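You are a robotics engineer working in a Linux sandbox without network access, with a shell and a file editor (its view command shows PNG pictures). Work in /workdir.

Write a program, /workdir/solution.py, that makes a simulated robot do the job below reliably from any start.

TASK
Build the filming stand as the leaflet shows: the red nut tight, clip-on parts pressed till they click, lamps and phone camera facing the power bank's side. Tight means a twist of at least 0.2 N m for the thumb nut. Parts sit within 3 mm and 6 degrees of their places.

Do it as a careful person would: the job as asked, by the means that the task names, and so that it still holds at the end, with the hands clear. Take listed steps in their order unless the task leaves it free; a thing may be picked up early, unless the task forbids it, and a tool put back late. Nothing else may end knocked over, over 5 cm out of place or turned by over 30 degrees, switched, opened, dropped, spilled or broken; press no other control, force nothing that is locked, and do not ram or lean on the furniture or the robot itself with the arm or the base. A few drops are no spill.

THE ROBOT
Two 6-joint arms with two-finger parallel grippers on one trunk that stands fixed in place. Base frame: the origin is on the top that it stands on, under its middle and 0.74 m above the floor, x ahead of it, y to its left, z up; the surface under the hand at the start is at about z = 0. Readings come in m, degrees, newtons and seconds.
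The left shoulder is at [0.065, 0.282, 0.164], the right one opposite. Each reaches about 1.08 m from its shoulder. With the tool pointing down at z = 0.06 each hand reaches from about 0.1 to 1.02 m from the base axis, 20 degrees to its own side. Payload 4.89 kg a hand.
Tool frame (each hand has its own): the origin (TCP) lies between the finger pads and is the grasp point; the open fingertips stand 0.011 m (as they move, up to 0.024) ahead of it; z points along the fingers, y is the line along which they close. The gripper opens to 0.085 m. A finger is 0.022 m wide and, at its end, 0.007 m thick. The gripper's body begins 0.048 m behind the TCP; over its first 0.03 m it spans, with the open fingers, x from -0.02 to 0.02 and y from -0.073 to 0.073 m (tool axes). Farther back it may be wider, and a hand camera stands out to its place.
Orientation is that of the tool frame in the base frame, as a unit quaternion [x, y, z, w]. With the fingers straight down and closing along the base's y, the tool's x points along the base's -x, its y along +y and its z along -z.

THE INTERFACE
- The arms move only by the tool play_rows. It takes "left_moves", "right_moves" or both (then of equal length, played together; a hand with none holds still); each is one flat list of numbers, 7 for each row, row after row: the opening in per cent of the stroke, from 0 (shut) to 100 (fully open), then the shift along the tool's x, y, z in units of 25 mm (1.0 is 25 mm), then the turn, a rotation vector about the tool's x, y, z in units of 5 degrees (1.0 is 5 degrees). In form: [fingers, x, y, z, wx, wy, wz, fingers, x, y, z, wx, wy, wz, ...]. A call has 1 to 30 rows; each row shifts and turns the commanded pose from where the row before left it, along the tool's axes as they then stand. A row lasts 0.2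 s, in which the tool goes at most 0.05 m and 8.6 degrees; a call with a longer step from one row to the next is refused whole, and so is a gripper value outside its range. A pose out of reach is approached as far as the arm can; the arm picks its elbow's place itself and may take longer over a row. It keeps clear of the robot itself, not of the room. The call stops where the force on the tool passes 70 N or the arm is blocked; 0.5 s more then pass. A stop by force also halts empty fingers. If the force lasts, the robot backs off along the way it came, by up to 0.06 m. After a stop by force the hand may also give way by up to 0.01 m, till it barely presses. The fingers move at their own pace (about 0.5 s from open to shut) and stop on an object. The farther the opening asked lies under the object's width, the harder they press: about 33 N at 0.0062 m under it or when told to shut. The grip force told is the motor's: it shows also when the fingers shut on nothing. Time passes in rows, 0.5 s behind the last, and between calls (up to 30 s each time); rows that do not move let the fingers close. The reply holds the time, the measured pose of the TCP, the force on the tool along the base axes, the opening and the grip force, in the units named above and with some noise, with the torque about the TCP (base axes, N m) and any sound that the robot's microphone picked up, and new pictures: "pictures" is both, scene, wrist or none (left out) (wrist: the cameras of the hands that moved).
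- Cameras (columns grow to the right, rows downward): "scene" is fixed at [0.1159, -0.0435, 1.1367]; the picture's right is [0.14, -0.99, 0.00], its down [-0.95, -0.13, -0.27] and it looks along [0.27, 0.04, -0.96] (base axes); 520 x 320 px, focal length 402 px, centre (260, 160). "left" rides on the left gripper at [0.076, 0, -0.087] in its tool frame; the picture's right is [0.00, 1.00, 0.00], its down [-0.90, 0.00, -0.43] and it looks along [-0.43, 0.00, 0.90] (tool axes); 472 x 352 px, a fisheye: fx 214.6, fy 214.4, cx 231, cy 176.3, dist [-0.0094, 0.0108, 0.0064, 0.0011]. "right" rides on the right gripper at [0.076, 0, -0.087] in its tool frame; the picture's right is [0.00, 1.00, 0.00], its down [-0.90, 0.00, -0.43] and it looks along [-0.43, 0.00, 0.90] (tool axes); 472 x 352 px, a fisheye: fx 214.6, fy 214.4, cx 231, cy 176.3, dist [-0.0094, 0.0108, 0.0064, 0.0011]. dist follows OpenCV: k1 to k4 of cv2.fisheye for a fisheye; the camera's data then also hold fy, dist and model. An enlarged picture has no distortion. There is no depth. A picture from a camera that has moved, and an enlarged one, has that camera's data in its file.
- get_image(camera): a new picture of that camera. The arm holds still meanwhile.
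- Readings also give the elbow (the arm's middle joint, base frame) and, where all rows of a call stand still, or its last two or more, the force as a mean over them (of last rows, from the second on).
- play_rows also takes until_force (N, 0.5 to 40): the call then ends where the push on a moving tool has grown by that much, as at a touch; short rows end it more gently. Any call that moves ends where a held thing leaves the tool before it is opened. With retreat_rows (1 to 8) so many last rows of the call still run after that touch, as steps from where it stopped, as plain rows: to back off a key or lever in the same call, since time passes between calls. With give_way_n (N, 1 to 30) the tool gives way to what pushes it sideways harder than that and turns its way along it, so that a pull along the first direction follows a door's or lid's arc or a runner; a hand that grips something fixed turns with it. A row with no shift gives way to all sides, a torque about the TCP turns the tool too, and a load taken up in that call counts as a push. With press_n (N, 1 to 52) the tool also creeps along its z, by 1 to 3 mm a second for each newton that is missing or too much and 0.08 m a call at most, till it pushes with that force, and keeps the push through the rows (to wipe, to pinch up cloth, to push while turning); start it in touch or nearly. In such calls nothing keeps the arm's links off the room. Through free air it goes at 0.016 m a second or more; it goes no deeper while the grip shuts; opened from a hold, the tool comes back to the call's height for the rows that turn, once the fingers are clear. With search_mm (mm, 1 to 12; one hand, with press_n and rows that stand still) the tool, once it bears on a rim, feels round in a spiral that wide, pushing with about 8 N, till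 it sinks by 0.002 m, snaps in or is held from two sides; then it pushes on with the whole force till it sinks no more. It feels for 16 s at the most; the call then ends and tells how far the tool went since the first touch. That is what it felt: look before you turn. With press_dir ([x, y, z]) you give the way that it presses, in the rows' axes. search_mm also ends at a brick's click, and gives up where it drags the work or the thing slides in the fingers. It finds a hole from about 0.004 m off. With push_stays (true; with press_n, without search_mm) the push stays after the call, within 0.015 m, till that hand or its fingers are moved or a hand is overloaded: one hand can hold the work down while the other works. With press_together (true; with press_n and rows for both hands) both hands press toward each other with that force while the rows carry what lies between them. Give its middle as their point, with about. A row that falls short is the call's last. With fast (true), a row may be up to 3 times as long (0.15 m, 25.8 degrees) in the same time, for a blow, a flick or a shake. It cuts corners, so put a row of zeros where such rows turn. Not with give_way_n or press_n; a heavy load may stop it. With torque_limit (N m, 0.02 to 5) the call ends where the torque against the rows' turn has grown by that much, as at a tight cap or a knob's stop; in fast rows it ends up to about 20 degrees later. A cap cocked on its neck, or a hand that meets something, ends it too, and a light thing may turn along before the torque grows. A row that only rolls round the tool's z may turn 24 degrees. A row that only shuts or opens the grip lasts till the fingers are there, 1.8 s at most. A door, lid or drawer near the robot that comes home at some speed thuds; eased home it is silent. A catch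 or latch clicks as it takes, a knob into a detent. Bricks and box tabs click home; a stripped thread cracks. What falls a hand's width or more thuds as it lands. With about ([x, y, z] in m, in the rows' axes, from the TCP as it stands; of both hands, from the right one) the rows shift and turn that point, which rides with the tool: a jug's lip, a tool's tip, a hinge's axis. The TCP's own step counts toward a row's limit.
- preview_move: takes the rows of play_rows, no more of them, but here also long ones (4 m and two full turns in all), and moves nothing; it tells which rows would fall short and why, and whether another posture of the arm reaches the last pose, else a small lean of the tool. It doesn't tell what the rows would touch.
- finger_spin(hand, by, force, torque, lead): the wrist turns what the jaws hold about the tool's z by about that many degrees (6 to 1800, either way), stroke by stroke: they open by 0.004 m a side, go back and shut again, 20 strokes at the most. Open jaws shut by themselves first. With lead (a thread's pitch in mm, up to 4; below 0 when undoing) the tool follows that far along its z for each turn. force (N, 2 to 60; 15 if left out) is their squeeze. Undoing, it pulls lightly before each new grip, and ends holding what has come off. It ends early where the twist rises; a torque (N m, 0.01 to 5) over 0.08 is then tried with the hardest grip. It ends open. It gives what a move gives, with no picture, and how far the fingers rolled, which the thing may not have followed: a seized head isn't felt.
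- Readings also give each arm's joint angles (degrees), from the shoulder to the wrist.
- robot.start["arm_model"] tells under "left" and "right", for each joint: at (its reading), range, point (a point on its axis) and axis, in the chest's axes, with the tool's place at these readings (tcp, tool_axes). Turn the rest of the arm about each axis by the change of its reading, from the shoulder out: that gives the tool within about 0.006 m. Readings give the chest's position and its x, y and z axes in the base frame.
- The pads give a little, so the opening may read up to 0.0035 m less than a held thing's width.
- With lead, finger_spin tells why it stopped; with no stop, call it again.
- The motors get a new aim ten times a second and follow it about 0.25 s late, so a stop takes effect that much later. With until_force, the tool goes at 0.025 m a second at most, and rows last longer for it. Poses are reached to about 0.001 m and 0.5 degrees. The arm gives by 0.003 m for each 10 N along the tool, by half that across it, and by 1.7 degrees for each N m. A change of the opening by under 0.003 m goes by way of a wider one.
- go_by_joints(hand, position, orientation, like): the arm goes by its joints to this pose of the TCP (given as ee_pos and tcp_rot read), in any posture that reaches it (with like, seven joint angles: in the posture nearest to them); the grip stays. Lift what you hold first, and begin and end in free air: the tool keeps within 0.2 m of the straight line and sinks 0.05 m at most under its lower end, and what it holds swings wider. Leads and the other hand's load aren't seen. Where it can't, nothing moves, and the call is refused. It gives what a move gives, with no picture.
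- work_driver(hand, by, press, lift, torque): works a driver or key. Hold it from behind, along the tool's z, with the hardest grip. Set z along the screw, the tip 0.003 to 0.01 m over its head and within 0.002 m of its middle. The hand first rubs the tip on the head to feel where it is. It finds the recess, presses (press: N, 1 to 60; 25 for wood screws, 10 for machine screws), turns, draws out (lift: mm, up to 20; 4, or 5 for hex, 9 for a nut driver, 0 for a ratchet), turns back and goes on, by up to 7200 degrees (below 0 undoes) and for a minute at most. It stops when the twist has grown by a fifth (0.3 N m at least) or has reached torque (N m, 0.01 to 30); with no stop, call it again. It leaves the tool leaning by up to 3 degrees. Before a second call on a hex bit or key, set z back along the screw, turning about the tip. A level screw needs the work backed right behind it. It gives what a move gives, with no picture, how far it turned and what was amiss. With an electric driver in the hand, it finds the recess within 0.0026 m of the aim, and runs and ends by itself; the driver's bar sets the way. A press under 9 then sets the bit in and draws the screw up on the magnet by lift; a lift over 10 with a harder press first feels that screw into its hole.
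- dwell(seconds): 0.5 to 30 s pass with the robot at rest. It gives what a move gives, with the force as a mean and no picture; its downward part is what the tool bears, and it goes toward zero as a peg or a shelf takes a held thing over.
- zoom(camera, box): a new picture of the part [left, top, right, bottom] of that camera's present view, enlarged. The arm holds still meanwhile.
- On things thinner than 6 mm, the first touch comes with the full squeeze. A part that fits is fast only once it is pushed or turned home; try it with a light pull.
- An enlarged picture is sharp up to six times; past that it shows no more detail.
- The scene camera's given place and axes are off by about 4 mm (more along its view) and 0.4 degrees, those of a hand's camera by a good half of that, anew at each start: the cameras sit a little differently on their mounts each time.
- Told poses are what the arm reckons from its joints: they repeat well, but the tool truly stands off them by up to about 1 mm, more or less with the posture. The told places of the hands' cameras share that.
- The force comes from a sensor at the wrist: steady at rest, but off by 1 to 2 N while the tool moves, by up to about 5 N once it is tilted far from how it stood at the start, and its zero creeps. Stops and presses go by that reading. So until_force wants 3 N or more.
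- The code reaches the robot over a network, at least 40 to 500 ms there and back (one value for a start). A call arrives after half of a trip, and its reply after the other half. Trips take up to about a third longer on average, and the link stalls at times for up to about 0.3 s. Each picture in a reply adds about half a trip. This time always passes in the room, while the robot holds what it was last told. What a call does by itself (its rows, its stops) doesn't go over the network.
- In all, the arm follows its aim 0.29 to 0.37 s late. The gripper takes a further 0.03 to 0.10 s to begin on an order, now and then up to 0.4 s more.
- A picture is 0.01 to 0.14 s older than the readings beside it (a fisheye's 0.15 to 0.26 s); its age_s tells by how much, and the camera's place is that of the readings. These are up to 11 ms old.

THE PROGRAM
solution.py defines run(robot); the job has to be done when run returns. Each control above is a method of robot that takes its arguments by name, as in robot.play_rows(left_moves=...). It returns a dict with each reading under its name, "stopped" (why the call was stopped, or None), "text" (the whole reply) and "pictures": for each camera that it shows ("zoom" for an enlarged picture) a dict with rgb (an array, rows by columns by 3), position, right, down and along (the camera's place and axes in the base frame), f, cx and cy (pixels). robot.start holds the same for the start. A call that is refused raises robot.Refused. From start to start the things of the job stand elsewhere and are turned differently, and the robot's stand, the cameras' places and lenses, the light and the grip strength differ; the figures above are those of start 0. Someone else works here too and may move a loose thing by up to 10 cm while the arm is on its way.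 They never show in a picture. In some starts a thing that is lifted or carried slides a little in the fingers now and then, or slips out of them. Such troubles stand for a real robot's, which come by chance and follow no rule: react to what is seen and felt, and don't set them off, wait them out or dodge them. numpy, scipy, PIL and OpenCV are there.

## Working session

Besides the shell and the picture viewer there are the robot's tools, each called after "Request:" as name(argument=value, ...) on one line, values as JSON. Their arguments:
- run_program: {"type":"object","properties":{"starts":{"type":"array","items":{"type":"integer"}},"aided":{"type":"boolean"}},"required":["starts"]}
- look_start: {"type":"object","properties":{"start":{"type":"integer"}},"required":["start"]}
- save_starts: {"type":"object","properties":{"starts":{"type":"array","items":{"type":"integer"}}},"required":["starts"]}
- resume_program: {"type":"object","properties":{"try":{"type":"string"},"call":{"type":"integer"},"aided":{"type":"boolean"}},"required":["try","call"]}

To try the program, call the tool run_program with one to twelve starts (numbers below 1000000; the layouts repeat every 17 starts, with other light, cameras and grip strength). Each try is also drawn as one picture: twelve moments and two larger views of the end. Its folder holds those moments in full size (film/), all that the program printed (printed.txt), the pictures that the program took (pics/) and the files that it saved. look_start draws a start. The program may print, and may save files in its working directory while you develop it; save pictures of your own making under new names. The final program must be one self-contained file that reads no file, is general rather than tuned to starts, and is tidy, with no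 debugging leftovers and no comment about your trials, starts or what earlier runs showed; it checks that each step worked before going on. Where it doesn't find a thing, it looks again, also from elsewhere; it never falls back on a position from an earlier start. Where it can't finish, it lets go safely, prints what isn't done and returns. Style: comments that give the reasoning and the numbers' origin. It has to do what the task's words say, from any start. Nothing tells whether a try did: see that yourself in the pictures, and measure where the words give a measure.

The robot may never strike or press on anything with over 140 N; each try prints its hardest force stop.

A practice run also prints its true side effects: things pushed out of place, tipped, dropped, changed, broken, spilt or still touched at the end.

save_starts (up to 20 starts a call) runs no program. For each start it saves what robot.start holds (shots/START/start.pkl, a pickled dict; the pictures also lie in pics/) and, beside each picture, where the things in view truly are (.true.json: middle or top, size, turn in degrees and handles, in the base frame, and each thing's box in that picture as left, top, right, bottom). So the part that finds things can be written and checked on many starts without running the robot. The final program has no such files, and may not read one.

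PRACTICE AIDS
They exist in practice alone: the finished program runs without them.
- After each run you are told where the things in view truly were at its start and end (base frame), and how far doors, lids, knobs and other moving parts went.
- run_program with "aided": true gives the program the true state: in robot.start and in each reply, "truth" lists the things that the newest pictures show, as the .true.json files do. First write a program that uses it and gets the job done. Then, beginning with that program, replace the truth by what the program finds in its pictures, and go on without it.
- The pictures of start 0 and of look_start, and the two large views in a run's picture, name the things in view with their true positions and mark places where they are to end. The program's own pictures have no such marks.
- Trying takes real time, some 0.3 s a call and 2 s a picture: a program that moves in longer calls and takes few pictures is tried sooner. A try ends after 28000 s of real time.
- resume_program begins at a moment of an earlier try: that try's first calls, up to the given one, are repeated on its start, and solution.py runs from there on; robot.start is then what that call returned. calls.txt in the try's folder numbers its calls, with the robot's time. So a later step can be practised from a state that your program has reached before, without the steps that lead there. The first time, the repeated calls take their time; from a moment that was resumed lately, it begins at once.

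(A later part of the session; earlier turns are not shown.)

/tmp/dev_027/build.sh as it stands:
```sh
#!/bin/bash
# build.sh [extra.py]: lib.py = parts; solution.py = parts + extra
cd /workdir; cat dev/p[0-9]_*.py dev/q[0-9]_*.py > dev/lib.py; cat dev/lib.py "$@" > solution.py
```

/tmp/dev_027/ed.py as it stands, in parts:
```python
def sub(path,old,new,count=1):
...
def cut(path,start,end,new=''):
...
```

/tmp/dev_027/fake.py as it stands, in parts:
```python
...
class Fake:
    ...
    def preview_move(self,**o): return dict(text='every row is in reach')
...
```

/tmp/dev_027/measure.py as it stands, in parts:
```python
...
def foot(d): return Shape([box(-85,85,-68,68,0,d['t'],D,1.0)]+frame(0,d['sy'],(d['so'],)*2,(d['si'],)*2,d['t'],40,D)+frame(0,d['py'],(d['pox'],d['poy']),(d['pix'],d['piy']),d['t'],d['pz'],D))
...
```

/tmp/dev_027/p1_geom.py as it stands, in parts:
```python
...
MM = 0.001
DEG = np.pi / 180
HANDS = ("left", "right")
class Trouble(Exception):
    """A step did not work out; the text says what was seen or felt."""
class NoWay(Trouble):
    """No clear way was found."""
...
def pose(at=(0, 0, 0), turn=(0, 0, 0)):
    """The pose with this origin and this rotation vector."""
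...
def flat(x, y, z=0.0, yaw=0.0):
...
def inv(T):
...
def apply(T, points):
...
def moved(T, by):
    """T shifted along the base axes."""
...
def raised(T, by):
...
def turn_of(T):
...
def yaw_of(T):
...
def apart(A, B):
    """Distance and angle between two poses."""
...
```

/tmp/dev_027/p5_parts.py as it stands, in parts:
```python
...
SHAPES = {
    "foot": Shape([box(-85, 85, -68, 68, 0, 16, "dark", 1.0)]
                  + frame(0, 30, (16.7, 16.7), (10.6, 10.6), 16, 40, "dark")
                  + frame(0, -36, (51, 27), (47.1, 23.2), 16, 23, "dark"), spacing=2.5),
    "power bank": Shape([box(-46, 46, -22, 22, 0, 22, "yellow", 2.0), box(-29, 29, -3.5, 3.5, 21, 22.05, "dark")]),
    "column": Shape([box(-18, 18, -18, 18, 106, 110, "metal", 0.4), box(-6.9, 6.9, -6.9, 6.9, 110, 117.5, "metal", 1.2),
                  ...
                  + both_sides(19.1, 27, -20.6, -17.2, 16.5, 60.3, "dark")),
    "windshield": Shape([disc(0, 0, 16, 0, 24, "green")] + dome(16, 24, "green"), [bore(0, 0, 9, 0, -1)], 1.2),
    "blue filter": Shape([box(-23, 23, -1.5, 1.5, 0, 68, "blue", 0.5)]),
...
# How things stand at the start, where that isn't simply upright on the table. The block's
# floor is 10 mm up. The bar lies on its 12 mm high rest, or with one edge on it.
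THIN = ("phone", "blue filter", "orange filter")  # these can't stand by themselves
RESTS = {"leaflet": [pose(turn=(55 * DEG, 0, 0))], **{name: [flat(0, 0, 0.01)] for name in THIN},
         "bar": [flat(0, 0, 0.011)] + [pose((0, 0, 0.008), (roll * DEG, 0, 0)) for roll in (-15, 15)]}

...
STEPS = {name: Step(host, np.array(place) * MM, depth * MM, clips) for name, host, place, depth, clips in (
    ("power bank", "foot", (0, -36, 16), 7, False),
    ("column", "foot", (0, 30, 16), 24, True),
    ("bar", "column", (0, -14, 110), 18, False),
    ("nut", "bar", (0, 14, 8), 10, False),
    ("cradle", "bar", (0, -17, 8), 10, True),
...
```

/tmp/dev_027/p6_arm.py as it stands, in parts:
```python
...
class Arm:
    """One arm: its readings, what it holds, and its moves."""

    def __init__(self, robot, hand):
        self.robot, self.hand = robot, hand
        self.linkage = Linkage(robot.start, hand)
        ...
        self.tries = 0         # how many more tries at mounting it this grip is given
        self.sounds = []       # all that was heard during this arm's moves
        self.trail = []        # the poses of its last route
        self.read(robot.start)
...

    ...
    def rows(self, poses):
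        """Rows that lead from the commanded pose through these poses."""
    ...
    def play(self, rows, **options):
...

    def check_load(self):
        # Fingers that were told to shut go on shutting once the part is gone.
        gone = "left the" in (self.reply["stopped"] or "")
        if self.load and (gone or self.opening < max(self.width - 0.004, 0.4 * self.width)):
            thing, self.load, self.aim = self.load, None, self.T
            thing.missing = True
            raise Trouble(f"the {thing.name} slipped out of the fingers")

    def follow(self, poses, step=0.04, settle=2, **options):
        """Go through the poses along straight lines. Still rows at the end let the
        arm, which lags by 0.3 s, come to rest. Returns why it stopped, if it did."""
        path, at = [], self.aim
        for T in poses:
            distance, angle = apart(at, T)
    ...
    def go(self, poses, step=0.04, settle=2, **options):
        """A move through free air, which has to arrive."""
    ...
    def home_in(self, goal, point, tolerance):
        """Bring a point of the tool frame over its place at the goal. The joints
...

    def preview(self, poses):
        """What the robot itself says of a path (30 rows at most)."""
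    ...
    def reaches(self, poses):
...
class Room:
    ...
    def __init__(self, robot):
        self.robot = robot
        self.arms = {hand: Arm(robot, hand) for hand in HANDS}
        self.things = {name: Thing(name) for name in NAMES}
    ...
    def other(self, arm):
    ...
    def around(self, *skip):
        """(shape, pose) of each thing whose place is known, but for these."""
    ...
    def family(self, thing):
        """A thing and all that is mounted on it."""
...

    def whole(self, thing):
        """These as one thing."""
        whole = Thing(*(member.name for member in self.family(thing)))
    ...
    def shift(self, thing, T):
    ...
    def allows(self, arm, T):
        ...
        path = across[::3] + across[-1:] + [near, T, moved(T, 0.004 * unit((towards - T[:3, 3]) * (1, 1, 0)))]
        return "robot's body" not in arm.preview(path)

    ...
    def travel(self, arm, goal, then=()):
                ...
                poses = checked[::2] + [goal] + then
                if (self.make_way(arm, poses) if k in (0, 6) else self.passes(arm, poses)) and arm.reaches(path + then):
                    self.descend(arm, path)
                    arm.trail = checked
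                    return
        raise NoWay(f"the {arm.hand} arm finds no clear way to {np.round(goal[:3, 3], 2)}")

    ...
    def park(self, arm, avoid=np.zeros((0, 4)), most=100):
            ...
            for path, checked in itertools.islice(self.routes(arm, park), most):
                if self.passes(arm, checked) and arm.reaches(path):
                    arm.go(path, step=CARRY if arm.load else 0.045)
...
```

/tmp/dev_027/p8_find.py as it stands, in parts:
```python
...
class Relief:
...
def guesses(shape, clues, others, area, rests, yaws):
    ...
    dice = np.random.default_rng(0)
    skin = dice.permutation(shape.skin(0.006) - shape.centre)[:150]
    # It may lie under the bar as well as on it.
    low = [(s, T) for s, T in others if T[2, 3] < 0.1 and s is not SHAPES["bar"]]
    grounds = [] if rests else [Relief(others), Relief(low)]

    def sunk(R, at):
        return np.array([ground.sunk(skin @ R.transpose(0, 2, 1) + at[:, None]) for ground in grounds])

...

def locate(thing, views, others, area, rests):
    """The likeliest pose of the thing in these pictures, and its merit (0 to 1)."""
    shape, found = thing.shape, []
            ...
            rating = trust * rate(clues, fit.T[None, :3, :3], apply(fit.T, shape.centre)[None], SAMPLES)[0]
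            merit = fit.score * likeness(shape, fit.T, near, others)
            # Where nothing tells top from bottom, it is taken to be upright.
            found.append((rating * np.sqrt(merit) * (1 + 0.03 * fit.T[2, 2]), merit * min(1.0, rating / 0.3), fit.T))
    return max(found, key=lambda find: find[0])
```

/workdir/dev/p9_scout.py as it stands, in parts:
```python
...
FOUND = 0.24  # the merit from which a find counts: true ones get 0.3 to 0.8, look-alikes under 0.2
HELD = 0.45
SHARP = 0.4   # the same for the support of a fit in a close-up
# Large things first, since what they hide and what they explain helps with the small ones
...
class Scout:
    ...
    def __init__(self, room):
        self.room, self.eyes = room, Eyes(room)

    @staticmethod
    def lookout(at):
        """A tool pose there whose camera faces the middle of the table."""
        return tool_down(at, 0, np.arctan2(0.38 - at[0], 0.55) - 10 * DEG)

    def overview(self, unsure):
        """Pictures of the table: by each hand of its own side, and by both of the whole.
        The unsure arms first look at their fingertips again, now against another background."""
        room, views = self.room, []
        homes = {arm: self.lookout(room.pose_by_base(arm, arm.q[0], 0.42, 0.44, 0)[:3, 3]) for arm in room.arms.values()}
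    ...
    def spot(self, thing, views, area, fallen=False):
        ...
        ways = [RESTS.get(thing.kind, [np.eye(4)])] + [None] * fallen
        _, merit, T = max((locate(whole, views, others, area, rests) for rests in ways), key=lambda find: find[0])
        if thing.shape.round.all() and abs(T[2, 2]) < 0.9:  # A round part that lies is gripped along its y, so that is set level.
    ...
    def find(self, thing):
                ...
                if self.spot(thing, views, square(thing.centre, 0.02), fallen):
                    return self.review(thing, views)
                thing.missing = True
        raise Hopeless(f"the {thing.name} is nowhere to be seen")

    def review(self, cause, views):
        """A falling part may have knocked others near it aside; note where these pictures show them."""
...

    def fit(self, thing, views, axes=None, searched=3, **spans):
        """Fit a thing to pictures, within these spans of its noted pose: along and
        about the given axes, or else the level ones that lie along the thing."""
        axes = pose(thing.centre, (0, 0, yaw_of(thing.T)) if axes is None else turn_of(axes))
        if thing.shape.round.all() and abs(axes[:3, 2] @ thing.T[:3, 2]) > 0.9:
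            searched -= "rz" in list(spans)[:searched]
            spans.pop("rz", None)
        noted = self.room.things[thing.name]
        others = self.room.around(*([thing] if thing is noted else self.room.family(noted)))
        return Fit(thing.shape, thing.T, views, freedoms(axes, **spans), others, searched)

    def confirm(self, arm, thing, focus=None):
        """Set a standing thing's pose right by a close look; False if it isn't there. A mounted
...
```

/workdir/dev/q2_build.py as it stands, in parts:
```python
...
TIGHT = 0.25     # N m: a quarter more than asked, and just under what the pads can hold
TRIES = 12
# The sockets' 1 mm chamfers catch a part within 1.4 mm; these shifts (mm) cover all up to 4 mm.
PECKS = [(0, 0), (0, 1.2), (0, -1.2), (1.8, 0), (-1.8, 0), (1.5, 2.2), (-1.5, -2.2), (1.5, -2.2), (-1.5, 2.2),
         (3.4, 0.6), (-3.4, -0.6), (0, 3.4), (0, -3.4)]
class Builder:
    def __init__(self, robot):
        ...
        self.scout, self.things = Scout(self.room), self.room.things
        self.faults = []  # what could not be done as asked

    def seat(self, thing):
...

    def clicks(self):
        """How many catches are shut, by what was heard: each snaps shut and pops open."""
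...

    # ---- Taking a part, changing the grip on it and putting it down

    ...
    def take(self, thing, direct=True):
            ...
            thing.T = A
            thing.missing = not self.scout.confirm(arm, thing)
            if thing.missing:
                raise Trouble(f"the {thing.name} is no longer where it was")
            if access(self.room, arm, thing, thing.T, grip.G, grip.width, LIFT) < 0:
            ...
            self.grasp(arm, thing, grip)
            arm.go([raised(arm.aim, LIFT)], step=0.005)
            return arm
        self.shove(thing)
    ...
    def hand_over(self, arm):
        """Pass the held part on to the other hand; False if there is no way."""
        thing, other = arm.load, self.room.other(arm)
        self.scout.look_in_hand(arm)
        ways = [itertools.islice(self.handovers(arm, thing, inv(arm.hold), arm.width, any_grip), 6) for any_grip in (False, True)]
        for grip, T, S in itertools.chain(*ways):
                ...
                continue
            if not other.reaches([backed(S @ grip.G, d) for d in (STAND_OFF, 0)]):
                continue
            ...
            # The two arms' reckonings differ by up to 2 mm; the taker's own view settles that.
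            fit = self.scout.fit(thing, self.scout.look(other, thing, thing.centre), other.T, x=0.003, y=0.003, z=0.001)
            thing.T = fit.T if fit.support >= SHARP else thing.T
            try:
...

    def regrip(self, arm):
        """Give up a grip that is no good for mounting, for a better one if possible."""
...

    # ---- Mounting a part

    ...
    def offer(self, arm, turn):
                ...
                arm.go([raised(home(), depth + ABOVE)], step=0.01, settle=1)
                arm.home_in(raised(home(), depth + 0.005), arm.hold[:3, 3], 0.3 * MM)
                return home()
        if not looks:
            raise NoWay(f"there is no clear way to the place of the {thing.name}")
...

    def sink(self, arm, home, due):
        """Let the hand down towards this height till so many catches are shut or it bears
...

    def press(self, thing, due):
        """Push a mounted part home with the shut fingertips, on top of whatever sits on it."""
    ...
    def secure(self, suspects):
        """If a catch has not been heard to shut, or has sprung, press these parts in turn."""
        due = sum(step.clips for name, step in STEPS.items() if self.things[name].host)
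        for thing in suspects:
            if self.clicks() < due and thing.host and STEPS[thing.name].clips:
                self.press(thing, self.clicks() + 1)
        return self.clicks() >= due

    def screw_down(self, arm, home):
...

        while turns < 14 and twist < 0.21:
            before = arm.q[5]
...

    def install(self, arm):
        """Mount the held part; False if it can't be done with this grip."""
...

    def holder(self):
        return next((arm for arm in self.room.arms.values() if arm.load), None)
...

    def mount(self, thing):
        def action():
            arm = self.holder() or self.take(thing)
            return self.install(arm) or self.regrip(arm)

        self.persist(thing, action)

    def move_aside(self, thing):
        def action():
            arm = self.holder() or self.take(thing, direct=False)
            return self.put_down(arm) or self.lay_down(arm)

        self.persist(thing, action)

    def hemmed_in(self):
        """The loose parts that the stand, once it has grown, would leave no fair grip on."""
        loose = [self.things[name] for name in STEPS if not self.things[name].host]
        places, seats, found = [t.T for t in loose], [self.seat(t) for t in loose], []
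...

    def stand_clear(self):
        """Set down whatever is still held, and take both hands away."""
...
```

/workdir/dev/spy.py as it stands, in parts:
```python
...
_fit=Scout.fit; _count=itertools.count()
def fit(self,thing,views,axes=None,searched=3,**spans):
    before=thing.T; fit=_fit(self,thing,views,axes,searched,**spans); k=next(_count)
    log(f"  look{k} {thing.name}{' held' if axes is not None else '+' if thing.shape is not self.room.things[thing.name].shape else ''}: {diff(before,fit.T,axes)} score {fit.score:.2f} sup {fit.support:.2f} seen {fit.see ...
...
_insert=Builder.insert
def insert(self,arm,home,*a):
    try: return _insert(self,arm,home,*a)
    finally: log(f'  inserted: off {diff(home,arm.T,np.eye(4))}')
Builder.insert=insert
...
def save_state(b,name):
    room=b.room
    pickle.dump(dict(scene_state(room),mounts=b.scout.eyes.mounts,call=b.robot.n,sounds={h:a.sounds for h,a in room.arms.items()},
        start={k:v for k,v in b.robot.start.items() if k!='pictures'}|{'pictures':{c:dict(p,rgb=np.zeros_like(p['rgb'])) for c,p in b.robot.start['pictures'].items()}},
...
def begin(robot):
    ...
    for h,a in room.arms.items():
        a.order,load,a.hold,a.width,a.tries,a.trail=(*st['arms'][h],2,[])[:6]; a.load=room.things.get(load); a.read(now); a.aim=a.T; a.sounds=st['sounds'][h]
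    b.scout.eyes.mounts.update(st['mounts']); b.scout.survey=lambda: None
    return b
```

```bash
cd /workdir; export OMP_NUM_THREADS=1 OPENBLAS_NUM_THREADS=1; head -n 22 dev/p1_geom.py; grep -n "class Trouble" -A12 dev/p1_geom.py; grep -n "def preview_move" -A22 dev/fake.py; cat dev/flow.py | head -c 4500
```

```text
import collections
import functools
import itertools

import cv2
import numpy as np
from scipy.spatial import ConvexHull
from scipy.spatial.distance import cdist
from scipy.spatial.transform import Rotation

MM = 0.001
DEG = np.pi / 180
HANDS = ("left", "right")


class Trouble(Exception):
    """A step did not work out; the text says what was seen or felt."""


class NoWay(Trouble):
    """No clear way was found."""

16:class Trouble(Exception):
17-    """A step did not work out; the text says what was seen or felt."""
18-
19-
20-class NoWay(Trouble):
21-    """No clear way was found."""
22-
23-
24-class Hopeless(Trouble):
25-    """All that could be tried has been."""
26-
27-
28-# ----------------------------------------------------------------------------
27:    def preview_move(self,**o): return dict(text='every row is in reach')
28-    def zoom(self,camera,box):
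29-        T=self.T[camera]@self.in_tool[camera]
30-        return dict(pictures=dict(zoom=dict(rgb=np.zeros((8,8,3),'uint8'),position=T[:3,3],right=T[:3,0],down=T[:3,1],along=T[:3,2],f=300,cx=4,cy=4)))
"""Whole job offline: kinematics only, vision and contact stubbed. flow.py layouts... (>=100: random layouts)"""
import sys,time,pickle,traceback; sys.path.insert(0,'/workdir/dev')
import lib as L, fake, numpy as np
from lib import *
import os; PRESS=os.environ.get("PRESS")
LAY=pickle.load(open('/workdir/dev/layouts.pkl','rb'))
def layout(s):
    if s<100: return dict(LAY[s])
    rng=np.random.default_rng(s); base=dict(LAY[s%17]); out={n:base[n] for n in ('leaflet','bar','bar rest','block','phone','blue filter','orange filter')}
    th={n:Thing(n) for n in NAMES}
    for n in ['foot']+[n for n in base if n not in out and n!='foot']:
        for k in range(5000):
            T=flat(rng.uniform(.15,.35),rng.uniform(-.1,.1),0,rng.uniform(-3.14,3.14)) if n=='foot' else flat(rng.uniform(.1,.56),rng.uniform(-.48,.48),0,rng.uniform(-3.14,3.14))
            pts=np.vstack([apply(W,th[m].skin) for m,W in out.items()]+[apply(W,sh.skin(.01)) for sh,W in POST[:1]])*(1,1,0)+(0,0,.002)
            p=apply(T,th[n].skin)
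            if shape_gap(th[n].shape,T,pts,within=.05)>(0.02 if k<2000 else 0.005) and np.hypot(p[:,0]-.06,abs(p[:,1])-.42).min()>(0.24 if n=='column' else 0.095): break
        out[n]=T
    return out
def play(s,tweak=None,job=None):
    robot=fake.Fake(s%17,L); truth=layout(s); notes=[]
    if tweak: tweak(truth)
    class S(Scout):
        def spot(self,th,views,area,fallen=False): self.room.shift(th,truth[th.name]); return True
        def shows_in_place(self,*a): return True
        def review(self,*a): pass
        def find(self,th): th.missing=False
        def fit(self,th,*a,**k): return type('F',(),dict(support=0))
        def confirm(self,*a): return True
        def look_in_hand(self,arm): return True
    class B(Builder):
        def grasp(self,arm,th,grip):
            notes.append(f'{th.name[:6]}:{arm.hand[0]}{grip.width/MM:.0f}'+(f'/{np.arccos(-grip.G[2,2])/DEG:.0f}' if grip.G[2,2]>-.999 else '')+'?'*(not grip.firm))
            robot.width[arm.hand]=grip.width; Builder.grasp(self,arm,th,grip)
        def let_go(self,arm,*a): L.Builder.let_go(arm,*a); robot.width[arm.hand]=0
        def insert(self,arm,home): arm.follow([home])
        def screw_down(self,arm,home): return 1
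        def secure(self,s):
            if PRESS: self.press(s[0],0) if s[0].host else 0; self.press(s[1],0) if STEPS[s[1].name].clips else 0
            return True
        def sink(self,*a): notes.append("p")
        def put_down(self,arm,*a):
            notes.append('DOWN'); push=arm.push; arm.push=lambda d,f: push(0.008,f); r=Builder.put_down(self,arm,*a); del arm.push; return r
    L.print=lambda *a: notes.append('!!'+' '.join(map(str,a)))
    b=B(robot); b.scout=S(b.room); b.scout.eyes.calibrate=lambda *a: True; t0=time.time()
    try: job(b,truth,notes) if job else (b.build(),b.stand_clear())
    except Trouble as e: notes.append(f'*** {e}')
    except Exception: notes.append(traceback.format_exc())
    print(s,f'{time.time()-t0:.0f}s calls {robot.calls}',' '.join(notes),flush=True)
    return b
if __name__=='__main__':
    for s in map(int,sys.argv[1:]): play(s)
```

```bash
cd /workdir; export OMP_NUM_THREADS=1 OPENBLAS_NUM_THREADS=1; cat > /tmp/e2.py <<'E'
import sys; sys.path.insert(0,'/workdir/dev')
from ed import *
sub('p1_geom.py','import itertools\n','import itertools\nimport re\n')
sub('p5_parts.py','disc(0, 0, 16, 0, 24, "green")] + dome(16, 24, "green")','disc(0, 0, 16, 0, 26, "green")] + dome(16, 26, "green")')
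sub('p5_parts.py','''# floor is 10 mm up. The bar lies on its 12 mm high rest, or with one edge on it.''','''# floor is 10 mm up, and it has a socket for the column. The bar lies on its 12 mm high rest, or with one edge on it.''')
sub('p5_parts.py','''         "bar": [flat(0, 0, 0.011)]''','''         "column": [np.eye(4), flat(0, 0, 0.01)],
         "bar": [flat(0, 0, 0.011)]''')
# ---- arm
sub('p6_arm.py','def __init__(self, robot, hand):\n        self.robot, self.hand = robot, hand','def __init__(self, robot, hand, sounds):\n        self.robot, self.hand, self.sounds = robot, hand, sounds')
sub('p6_arm.py','''        self.sounds = []       # all that was heard during this arm's moves\n''','')
sub('p6_arm.py','''        self.arms = {hand: Arm(robot, hand) for hand in HANDS}''','''        self.sounds = []  # all that was heard, in its order
        self.arms = {hand: Arm(robot, hand, self.sounds) for hand in HANDS}''')
cut('p6_arm.py','    def check_load(self):','    def follow(','''    def check_load(self):
        """Once a part slips, the fingers go on shutting: all the way, or till they catch a thinner piece of it."""
        if self.load and ("left the" in (self.reply["stopped"] or "") or self.opening < max(self.width - 0.004, 0.4 * self.width)):
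            thing, self.load = self.load, None
            self.play(self.rows([self.aim] * 5))
            self.aim = self.T
            if self.opening > 1.5 * MM:
                self.load, self.width, self.tries = thing, self.opening, 0
                raise Trouble(f"the {thing.name} slid, and hangs by {self.width / MM:.0f} mm between the fingers")
            thing.missing = True
            raise Trouble(f"the {thing.name} slipped out of the fingers")

''')
cut('p6_arm.py','    def preview(self, poses):','\n\n# -----','''    def snag(self, poses):
        """What the robot itself says of a path (30 rows at most): None if it can
        follow it, or else how many rows before the end it falls short, and why."""
        picks = np.unique(np.linspace(0, len(poses) - 1, 30).round().astype(int))
        moves = [float(v) for row in self.rows([poses[k] for k in picks]) for v in row]
        text = self.robot.preview_move(**{self.hand + "_moves": moves})["text"]
        row = re.search(r"row (\\d+):", text)
        return (len(picks) - int(row[1] if row else 0), text) if "fall short" in text else None
''')
sub('p6_arm.py','''        return "robot's body" not in arm.preview(path)''','''        return "robot's body" not in str(arm.snag(path))''')
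sub('p6_arm.py','''                if (self.make_way(arm, poses) if k in (0, 6) else self.passes(arm, poses)) and arm.reaches(path + then):
                    self.descend(arm, path)
                    arm.trail = checked
                    return
''','''                if not (self.make_way(arm, poses) if k in (0, 6) else self.passes(arm, poses)):
                    continue
                snag = arm.snag(path + then)
                if not snag:
                    self.descend(arm, path)
                    arm.trail = checked
                    return
                if snag[0] <= len(then) and "robot's body" in snag[1]:  # No other route to that goal would help.
                    raise NoWay(f"the robot's body is too near {np.round(goal[:3, 3], 2)} for the {arm.hand} arm")
''')
sub('p6_arm.py','and arm.reaches(path):','and not arm.snag(path):')
sub('q2_build.py','if not other.reaches([backed(S @ grip.G, d) for d in (STAND_OFF, 0)]):','if other.snag([backed(S @ grip.G, d) for d in (STAND_OFF, 0)]):')
# ---- find
sub('p8_find.py','''    # It may lie under the bar as well as on it.
    low = [(s, T) for s, T in others if T[2, 3] < 0.1 and s is not SHAPES["bar"]]
    grounds = [] if rests else [Relief(others), Relief(low)]''','''    # It may lie under the bar as well as on it, but nothing stays on the steep leaflet, whose print looks like the parts.
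    level = [(s, T) for s, T in others if s is not SHAPES["leaflet"]]
    low = [(s, T) for s, T in level if T[2, 3] < 0.1 and s is not SHAPES["bar"]]
    grounds = [] if rests else [Relief(level), Relief(low)]''')
sub('p8_find.py','''        return np.array([ground.sunk(skin @ R.transpose(0, 2, 1) + at[:, None]) for ground in grounds])''','''        points = skin @ R.transpose(0, 2, 1).astype(np.float32) + at[:, None].astype(np.float32)
        return np.array([ground.sunk(points) for ground in grounds])''')
sub('p8_find.py','skin = dice.permutation(shape.skin(0.006) - shape.centre)[:150]','skin = dice.permutation(shape.skin(0.006) - shape.centre)[:150].astype(np.float32)')
sub('p8_find.py','''def locate(thing, views, others, area, rests):
    """The likeliest pose of the thing in these pictures, and its merit (0 to 1)."""''','''def locate(thing, views, others, area, rests, decoys):
    """The likeliest pose of the thing in these pictures, with its rank and its merit (0 to 1).
    The decoys are places at which a close look has not shown it as it seemed to lie."""''')
sub('p8_find.py','''            merit = fit.score * likeness(shape, fit.T, near, others)
''','''            merit = fit.score * likeness(shape, fit.T, near, others)
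            merit *= 0.7 ** sum(np.linalg.norm(apply(fit.T, shape.centre) - decoy) < 0.04 for decoy in decoys)
''')
sub('p9_scout.py','locate(whole, views, others, area, rests) for','locate(whole, views, others, area, rests, self.decoys[thing]) for')
sub('p9_scout.py','''        self.room, self.eyes = room, Eyes(room)
''','''        self.room, self.eyes = room, Eyes(room)
        self.decoys = collections.defaultdict(list)  # for each thing, where it was wrongly taken to be
''')
sub('p9_scout.py','''                    return self.review(thing, views)
                thing.missing = True''','''                    return self.review(thing, views)
                self.give_up(thing)''')
sub('p9_scout.py','''    def review(self, cause, views):''','''    def give_up(self, thing):
        """Note that a thing isn't as it was taken to be."""
        thing.missing = True
        self.decoys[thing].append(thing.centre)

    def review(self, cause, views):''')
cut('p9_scout.py','    def confirm(self, arm, thing, focus=None):',None,'''    def refit_base(self, thing, views):
        """Set right the pose of a thing or, if it is mounted, that of the bar or the foot with all
        that is on it, whose many edges rule out mix-ups. False if these pictures don't show it there."""
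        base = self.room.base(thing)
        whole = self.room.whole(base)
        spans = dict(x=0.006, y=0.006, rz=min(0.006 / whole.shape.reach, 12 * DEG), z=0.0005)
        if base.kind == "bar":  # it may lie askew on its rest, and has some play on the column
            spans.update(rz=4 * DEG, z=0.002, rx=3 * DEG, ry=1 * DEG)
        elif not is_level(base.T):
            spans.update(z=0.0015, rx=3 * DEG, ry=3 * DEG)
        fit = self.fit(whole, views, **spans)
        if fit.support >= SHARP:
            self.room.shift(base, fit.T)
        return fit.support >= SHARP

    def confirm(self, arm, thing, focus=None):
        """Set a standing thing's pose right by a close look; False if it isn't there."""
        base = self.room.base(thing)
        views = self.look(arm, self.room.whole(base), thing.centre if focus is None else focus)
        if not self.refit_base(thing, views):
            return False
        if base is not thing:
            fit = self.fit(thing, views[-1:], x=0.0015, y=0.0015, rz=2 * DEG, z=0.0003)
            if fit.support >= SHARP:
                self.room.shift(thing, fit.T)
        return True

    def height_over_seat(self, arm, thing, glance):
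        """How far over its noted place a mounted part is seen, or None if it isn't seen there. A glance
        from where the hand is can only tell that all is well; else it is looked at from round about."""
        def measure(views, heights):
            self.refit_base(thing, views)
            fits = [self.fit(thing, views, start=raised(thing.T, height), z=0.002, x=0.0015, y=0.0015, rx=2 * DEG, ry=2 * DEG, rz=2 * DEG)
                    for height in heights]
            fit = max(fits, key=lambda fit: fit.score + fit.support)
            off = apply(fit.T, thing.shape.centre) - thing.centre
            sure = fit.seen > 0.3 and fit.score > 0.5 and np.hypot(*off[:2]) < 0.003 and apart(fit.T, thing.T)[1] < 5 * DEG
            return off[2] if sure else None

        height = measure(self.look(arm, thing, thing.centre), [0]) if glance else None
        if height is None or height > 1.5 * MM:
            views = self.circle(thing.centre, thing.shape.reach + 0.02)
            height = measure(views, np.arange(0, STEPS[thing.name].depth, 0.004)) if views else None
        return height

    def look_in_hand(self, arm):
        """Note how the held part sits; False if it can't be made out.

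        One picture tells distance badly (1 to 2 mm). So the part is taken to have slid only the way that its
        weight pulls, by up to the pads' length, unless a hold that is off sideways or turned fits far better."""
        thing, others, pivot = arm.load, self.room.around(arm.load), arm.T[:3, 3]
        if thing.kind in THIN and arm.width < 0.01:  # It is seen edge on, which tells nothing; touch has to.
            return True
        axes = arm.T @ pose(turn=(0, np.arctan2(-arm.T[2, 0], 0.05 - arm.T[2, 2]), 0))
        views = self.look(arm, thing, thing.centre, 0.015 * axes[:3, 2])

        def best(starts, searched, **spans):
            fits = [Fit(thing.shape, T, views, freedoms(moved(axes, apply(T, thing.shape.centre) - pivot), **spans), others, searched)
                    for T in starts]
            return max((((fit.score + fit.support) / 2 * min(1, fit.seen / 0.25), fit.T) for fit in fits), key=lambda pair: pair[0])

        slides = [moved(thing.T, slide * axes[:3, 2]) for slide in np.arange(-0.01, 0.036, 0.005)]
        merit, T = best(slides, 1, z=0.003, x=0.5 * MM, y=0.4 * MM, ry=0.3 * DEG)
        if merit < 0.72:  # A true hold gets 0.6 to 0.95, a false one 0.6 at the most.
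            turns = [pose(pivot, turn * DEG * axes[:3, 1]) @ pose(-pivot) @ thing.T for turn in (0, 20, -20, 45, -45)]
            free = best([T] + turns * (merit < 0.55), 4, x=0.008, z=0.008, ry=12 * DEG, y=0.6 * MM, rx=0.5 * DEG, rz=0.5 * DEG)
            merit, T = free if free[0] > merit + 0.18 else (merit, T)
        if merit >= 0.5:
            arm.hold, thing.T = inv(arm.T) @ T, T
        return merit >= 0.5


''')
sub('p9_scout.py','HELD = 0.45\n','')
sub('p9_scout.py','''    def fit(self, thing, views, axes=None, searched=3, **spans):
        """Fit a thing to pictures, within these spans of its noted pose: along and
        about the given axes, or else the level ones that lie along the thing."""
        axes = pose(thing.centre, (0, 0, yaw_of(thing.T)) if axes is None else turn_of(axes))
        if thing.shape.round.all() and abs(axes[:3, 2] @ thing.T[:3, 2]) > 0.9:
            searched -= "rz" in list(spans)[:searched]
            spans.pop("rz", None)
        noted = self.room.things[thing.name]
        others = self.room.around(*([thing] if thing is noted else self.room.family(noted)))
        return Fit(thing.shape, thing.T, views, freedoms(axes, **spans), others, searched)''','''    def fit(self, thing, views, start=None, **spans):
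        """Fit a thing to pictures, within these spans of the start or else of
        its noted pose, along and about the level axes that lie along the thing."""
        start, searched = thing.T if start is None else start, 3
        if thing.shape.round.all() and abs(start[2, 2]) > 0.9:
            searched -= "rz" in list(spans)[:searched]
            spans.pop("rz", None)
        noted = self.room.things[thing.name]
        others = self.room.around(*([thing] if thing is noted else self.room.family(noted)))
        axes = pose(apply(start, thing.shape.centre), (0, 0, yaw_of(start)))
        return Fit(thing.shape, start, views, freedoms(axes, **spans), others, searched)''')
sub('p6_arm.py','''    def whole(self, thing):
        """These as one thing."""''','''    @staticmethod
    def base(thing):
        """The bar or the foot, whichever a mounted part moves with; a loose thing is its own base."""
        while thing.host and thing.name != "bar":
            thing = thing.host
        return thing

    def whole(self, thing):
        """A thing and all that is mounted on it, as one."""''')
# ---- builder
cut('q2_build.py','    def clicks(self):','    # ---- Taking a part','''    def perch(self, thing):
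        """How far over its seat a part is if it is engaged with that, or else None."""
        seat = self.seat(thing)
        off = thing.centre - apply(seat, thing.shape.centre)
        lined_up = np.hypot(*off[:2]) < 0.006 and min(apart(S, thing.T)[1] for S in likenesses(thing, seat)) < 17 * DEG
        return off[2] if lined_up and -0.005 < off[2] < STEPS[thing.name].depth - 1.2 * MM else None

    def clicks(self, since=-1):
        """How many catches are shut, by what was heard: each snaps shut and pops
        open. Or the most that were shut at once since so many sounds had been heard."""
        return np.cumsum([0] + [(sound == "snap") - (sound == "pop") for sound in self.room.sounds])[since:].max()

    def catches(self):
        """How many should be shut."""
        return sum(step.clips for name, step in STEPS.items() if self.things[name].host)

''')
sub('q2_build.py','''            thing.missing = not self.scout.confirm(arm, thing)
            if thing.missing:
                raise Trouble(f"the {thing.name} is no longer where it was")''','''            if not self.scout.confirm(arm, thing):
                self.scout.give_up(thing)
                raise Trouble(f"the {thing.name} is no longer where it was")''')
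sub('q2_build.py','''            arm.go([raised(arm.aim, LIFT)], step=0.005)
            return arm''','''            if self.perch(thing) is None:  # A part that is fast on the stand would lift that out of the foot.
                arm.go([raised(arm.aim, LIFT)], step=0.005)
            return arm''')
sub('q2_build.py','''            fit = self.scout.fit(thing, self.scout.look(other, thing, thing.centre), other.T, x=0.003, y=0.003, z=0.001)
            thing.T = fit.T if fit.support >= SHARP else thing.T''','''            free = freedoms(other.T, x=0.006, y=0.003, z=0.001)
            fit = Fit(thing.shape, thing.T, self.scout.look(other, thing, thing.centre), free, self.room.around(thing))
            thing.T = fit.T if fit.support >= SHARP else thing.T''')
cut('q2_build.py','    def regrip(self, arm):','    # ---- Mounting a part','''    def unload(self, arm):
        """Let the held part down by feel just as it hangs: on the open table or, failing that, where the hand is."""
        thing, posture = arm.load, self.room.posture(arm)
        lowest = np.vstack([posture.hand, posture.cargo])[:, 2].min()
        for spot in self.spots(thing)[:72:6]:
            if self.scout.visit(arm, moved(arm.T, (*(spot[:3, 3] - thing.centre)[:2], 0.05 - lowest))):
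                break
        arm.follow([raised(arm.aim, -0.4)], step=0.002, until_force=4)
        self.let_go(arm, arm.width)
        thing.missing = True
        return True

    def set_down(self, arm):
        return arm.load.kind not in THIN and self.put_down(arm) or self.lay_down(arm) or self.unload(arm)

    def regrip(self, arm):
        """Give up a grip that is no good for mounting, for a better one if possible."""
        self.scout.look_in_hand(arm)
        if not (arm.load.kind not in THIN and self.put_down(arm) or self.hand_over(arm) or self.lay_down(arm)):
            self.unload(arm)

''')
sub('q2_build.py','''        thing, other = arm.load, self.room.other(arm)
        self.scout.look_in_hand(arm)
''','''        thing, other = arm.load, self.room.other(arm)
''')
sub('q2_build.py','''                arm.home_in(raised(home(), depth + 0.005), arm.hold[:3, 3], 0.3 * MM)
                return home()
''','''                if not arm.follow([raised(home(), depth + 0.005)], step=0.002, until_force=4):
                    arm.home_in(raised(home(), depth + 0.005), arm.hold[:3, 3], 0.3 * MM)
                    return home()
                # It has touched the rim early, so it has slid down in the fingers.
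                arm.hold = inv(arm.T) @ raised(thing.T, home()[2, 3] + depth - arm.T[2, 3])
                arm.go([raised(arm.aim, ABOVE)], step=0.005)
                raise Trouble(f"the {thing.name} hangs lower than it seemed to")
''')
cut('q2_build.py','    def sink(self, arm, home, due):','    def press(self','''    def sink(self, arm, floor, due):
        """Let the hand down towards this height till so many catches are shut or it bears
        firmly, and ease off. Returns the height that was left, which is none after the click.

        A sideways push of a few newtons on the bar springs the column's catch, so the hand
        gives way to it between steps, by a little less than the arm's own 0.15 mm a newton."""
        arm.follow([arm.aim], settle=2)
        rest, touch, since = arm.force, 1.0, len(self.room.sounds)
        for _ in range(80):
            left, felt = arm.T[2, 3] - floor, arm.force - rest
            # The catches take 3 to 8 N.
            if self.clicks(since) >= due or felt[2] > (16 if left < 0.004 and due < np.inf else 7) or left < -0.012:
                break
            aside = moved(arm.aim, felt * (1, 1, 0) * 0.12 * MM * (np.hypot(*felt[:2]) > 1))
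            if felt[2] > 2.5 or left < 0.003 or abs(left - touch) < 0.0015:
                arm.follow([raised(aside, -0.5 * MM)], settle=3)
            elif arm.follow([raised(aside, -min(0.007, left - 0.002))], step=0.5 * MM, settle=3, until_force=3.5):
                touch = arm.T[2, 3] - floor
                arm.follow([arm.aim], settle=2)
        arm.follow([raised(arm.aim, 0.25 * MM * max(felt[2] - 1, 0))])
        return 0.0 if self.clicks(since) >= due else left

    def insert(self, arm, floor):
        """Lower the part into its seat, where the tool is at this height, and press it till it clicks if it
        clips on. Where it lands on the rim it is lifted and tried a little to the side. Returns the height left."""
        thing, step, aim = arm.load, STEPS[arm.load.name], arm.aim
        due = max(self.clicks(), self.catches()) + 1 if step.clips else np.inf
        # Home is nearer than half way to the lowest ledge, that of the power bank's pocket or the column's boss.
        # The nut sinks by 2.4 mm onto the stud's tip, and has to be turned from there. Thin parts drop in by themselves.
        near = {"nut": step.depth - 1.2 * MM, "power bank": 0.0035, "bar": 0.0035}.get(thing.name, step.depth / 3)
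        near = min(step.depth - 0.003, 0.03) if thing.kind in THIN else near
        left = self.sink(arm, floor, due)
        if left >= near:  # It may have slid since the last look.
            hold = arm.hold
            self.scout.look_in_hand(arm)
            slid = (arm.T @ hold)[2, 3] - thing.T[2, 3]
            floor, left = floor + slid, left - slid
        for x, y in PECKS:
            if left < near:
                return left
            arm.go([raised(arm.aim, floor + step.depth + 0.005 - arm.T[2, 3])], step=0.003)
            over, free = raised(aim, arm.aim[2, 3] - aim[2, 3]), arm.force
            arm.follow([moved(over, thing.T[:3, :3] @ (x, y, 0) * MM)])
            if thing.kind in THIN and np.hypot(*(arm.force - free)[:2]) > 3:  # It is in its slot after all.
                arm.follow([over])
                return self.sink(arm, floor, due)
            left = self.sink(arm, floor, due)
        if left >= near:
            arm.go([raised(arm.aim, step.depth + ABOVE)], step=0.005)
            raise Trouble(f"the {thing.name} stopped {left / MM:.0f} mm short of its seat")
        return left

''')
sub('q2_build.py','PECKS = [(0, 0), (0, 1.2),','PECKS = [(0, 1.2),')
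sub('q2_build.py','''        due = sum(step.clips for name, step in STEPS.items() if self.things[name].host)
        for thing in suspects:
            if self.clicks() < due and''','''        for thing in suspects:
            if self.clicks() < self.catches() and''')
sub('q2_build.py','return self.clicks() >= due\n','return self.clicks() >= self.catches()\n')
cut('q2_build.py','    def install(self, arm):','    def holder(self):','''    def line_up(self, arm):
        """Bring the held part over its seat. Returns the tool's pose at which
        the part is home, or None if it can't be mounted with this grip."""
        thing, height = arm.load, self.perch(arm.load)
        off_axis = np.hypot(*arm.hold[:2, 3]) > MM or abs(arm.hold[2, 2]) < np.cos(5 * DEG)
        if not arm.tries or thing.kind == "nut" and off_axis and height is None:
            return None
        arm.tries -= 1
        if height is not None:
            return raised(arm.T, -height)
        for S in itertools.islice(self.reachable(arm, self.seat(thing), STEPS[thing.name].depth + ABOVE), 3):
            try:
                return self.offer(arm, inv(self.seat(thing)) @ S)
            except NoWay:
                continue
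        return None

    def install(self, arm, home):
        """Mount the part that is held over its seat, let go, and see that it stays there."""
        thing = arm.load
        left = self.insert(arm, home[2, 3])
        if thing.kind == "nut":
            self.room.make_way(arm, [home @ flat(0, 0, 0, a) for a in np.arange(0, 360, 30) * DEG])
            left, self.twist = 0.0, self.screw_down(arm, home)
        self.let_go(arm, arm.width)
        thing.T, thing.host = self.seat(thing), self.things[STEPS[thing.name].host]
        self.secure([self.things["column"], thing])
        height = self.scout.height_over_seat(arm, thing, glance=left < 0.002)
        if height is None:
            thing.host, thing.missing = None, True
            raise Trouble(f"the {thing.name} isn't seen in its place")
        if not self.is_home(thing, height):
            thing.host, thing.T = None, raised(thing.T, height)
            raise Trouble(f"the {thing.name} isn't fast, and stands {height / MM:.0f} mm over its seat")

    def is_home(self, thing, height):
        """Within the 3 mm that are allowed, less the 0.5 mm that a look may be off."""
        return height is not None and height < 0.0025 and (thing.kind != "nut" or self.twist > TIGHT_ENOUGH)

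''')
cut('q2_build.py','    def mount(self, thing):','    def hemmed_in','''    def mount(self, thing):
        def action():
            if not self.holder() and self.is_home(thing, self.perch(thing)):
                thing.T, thing.host = self.seat(thing), self.things[STEPS[thing.name].host]
                self.secure([self.things["column"], thing])
                return True
            arm = self.holder() or self.take(thing)
            home = self.line_up(arm)
            self.regrip(arm) if home is None else self.install(arm, home)
            return thing.host is not None

        self.persist(thing, action)

    def move_aside(self, thing):
        self.persist(thing, lambda: self.set_down(self.holder() or self.take(thing, direct=False)))

''')
cut('q2_build.py','    def stand_clear(self):',None,'''    def stand_clear(self, arm):
        """Set down whatever the hand still holds, and take it away."""
        if arm.load:
            self.set_down(arm)
        self.room.park(arm)


def run(robot):
    builder = Builder(robot)
    for task in (builder.build, *(functools.partial(builder.stand_clear, arm) for arm in builder.room.arms.values())):
        try:
            task()
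        except (Trouble, robot.Refused) as trouble:
            builder.faults.append(str(trouble))
    left = [f"the {name} isn't mounted" for name in STEPS if not builder.things[name].host]
    print("Not done: " + "; ".join(builder.faults + left) + "." if builder.faults or left else "The stand is built.")
''')
sub('q2_build.py','''TRIES = 12''','''TIGHT_ENOUGH = 0.21
TRIES = 12''')
sub('q2_build.py','twist < 0.21','twist < TIGHT_ENOUGH',0)
sub('q2_build.py','''        self.faults = []  # what could not be done as asked''','''        self.faults = []  # what could not be done as asked
        self.twist = 0.0  # the most that the nut has taken''')
# ---- dev helpers
sub('flow.py','def shows_in_place(self,*a): return True','def height_over_seat(self,*a,**k): return 0.0')
sub('flow.py',"        def fit(self,th,*a,**k): return type('F',(),dict(support=0))\n","        def look(self,*a): return []\n")
sub('flow.py','def insert(self,arm,home): arm.follow([home])','def insert(self,arm,floor): arm.follow([raised(arm.aim,floor-arm.T[2,3])]); return 0.0')
sub('flow.py','(b.build(),b.stand_clear())','(b.build(),[b.stand_clear(a) for a in b.room.arms.values()])')
sub('spy.py','''def fit(self,thing,views,axes=None,searched=3,**spans):
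    before=thing.T; fit=_fit(self,thing,views,axes,searched,**spans); k=next(_count)''','''_lih=Scout.look_in_hand; _look=Scout.look
def look(self,*a): self.last_views=_look(self,*a); return self.last_views
Scout.look=look
def look_in_hand(self,arm):
    global Fit
    before=arm.load.T; self.last_views=None; F=Fit; fits=[]
    def Fit(*a,**k): fits.append(F(*a,**k)); return fits[-1]
    try: ok=_lih(self,arm)
    finally: Fit=F
    if self.last_views:
        k=next(_count); thing=arm.load; f=next((f for f in fits if f.T is thing.T),None) or max(fits,key=lambda f:f.score+f.support)
        log(f"  look{k} {thing.name} held: {ok} {diff(before,thing.T,arm.T)} score {f.score:.2f} sup {f.support:.2f} seen {f.seen:.2f} fit {fits.index(f)}/{len(fits)}")
        rec(kind='fit',k=k,views=[v.n for v in self.last_views],mounts=dict(self.eyes.mounts),name=thing.name,whole=False,before=before,after=thing.T,spans={},axes=arm.T,**scene_state(self.room))
    return ok
Scout.look_in_hand=look_in_hand
def fit(self,thing,views,start=None,**spans):
    before=thing.T; fit=_fit(self,thing,views,start,**spans); k=next(_count); axes=None; searched=3''')
sub('spy.py','''def insert(self,arm,home,*a):
    try: return _insert(self,arm,home,*a)
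    finally: log(f'  inserted: off {diff(home,arm.T,np.eye(4))}')''','''def insert(self,arm,floor):
    home=raised(arm.T,floor-arm.T[2,3]); left=-1
    try: left=_insert(self,arm,floor); return left
    finally: log(f'  inserted: left {left/MM:.1f} off {diff(home,arm.T,np.eye(4))}')
traced(Builder,'unload',before=lambda b,*a: log('  unload',b.robot.n))''')
sub('spy.py',"sounds={h:a.sounds for h,a in room.arms.items()},","sounds=room.sounds,twist=b.twist,")
sub('spy.py',"; a.sounds=st['sounds'][h]\n","\n    room.sounds[:]=st['sounds'] if isinstance(st['sounds'],list) else sum(st['sounds'].values(),[]); b.twist=st.get('twist',0.25*bool(st['host']['nut']))\n")
E
python3 /tmp/e2.py && dev/build.sh dev/truth.py dev/spy.py dev/x_run.py && python3 -m py_compile solution.py; grep -n "reaches(\|\.preview(\|shows_in_place\|stand_clear\|install(" dev/*.py | grep -v "^dev/lib\|^dev/old\|^dev/explib" | cut -c1-150; (timeout 500 python3 dev/flow.py 4 10 8 2>&1 | cut -c1-700 & timeout 500 python3 dev/flow.py 16 12 2>&1 | cut -c1-700; wait)
```

```text
dev/flow.py:45:    try: job(b,truth,notes) if job else (b.build(),[b.stand_clear(a) for a in b.room.arms.values()])
dev/q2_build.py:420:    def install(self, arm, home):
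dev/q2_build.py:468:            self.regrip(arm) if home is None else self.install(arm, home)
dev/q2_build.py:500:    def stand_clear(self, arm):
dev/q2_build.py:509:    for task in (builder.build, *(functools.partial(builder.stand_clear, arm) for arm in builder.room.arms.values())):
dev/x_hands.py:20:            ds=np.linspace(0.12,-0.025,30); text=R.preview([backed(TB,d) for d in ds])
16 10s calls 318 power :l44 column:r36/15 bar:r56 nut:r27 cradle:r20 microp:r16 left l:r54 right :r54/30 windsh:l32/15 blue f:l3 orange:l3 phone:l8
12 12s calls 340 power :r44 column:r36 nut:r27/15 DOWN bar:l56 nut:r27 cradle:l20/15 microp:r16 left l:r54 right :r54 windsh:r32 blue f:l3 orange:l3 phone:l8
4 9s calls 327 power :r44 column:l36 bar:r56 nut:l27 cradle:r20/30 microp:r16 left l:l54 right :r54 windsh:r32 blue f:l3 orange:l3 phone:l8
10 8s calls 322 power :l44/15 column:l36 bar:l56 nut:r27 cradle:r20 microp:l16/15 left l:r54 right :r54 windsh:r32 blue f:l3 orange:l3 phone:l8
8 8s calls 318 power :l44 column:l36 bar:l56 nut:r27 cradle:r20 microp:r16 left l:l54 right :r54 windsh:r32 blue f:l3 orange:l3 phone:l8
```

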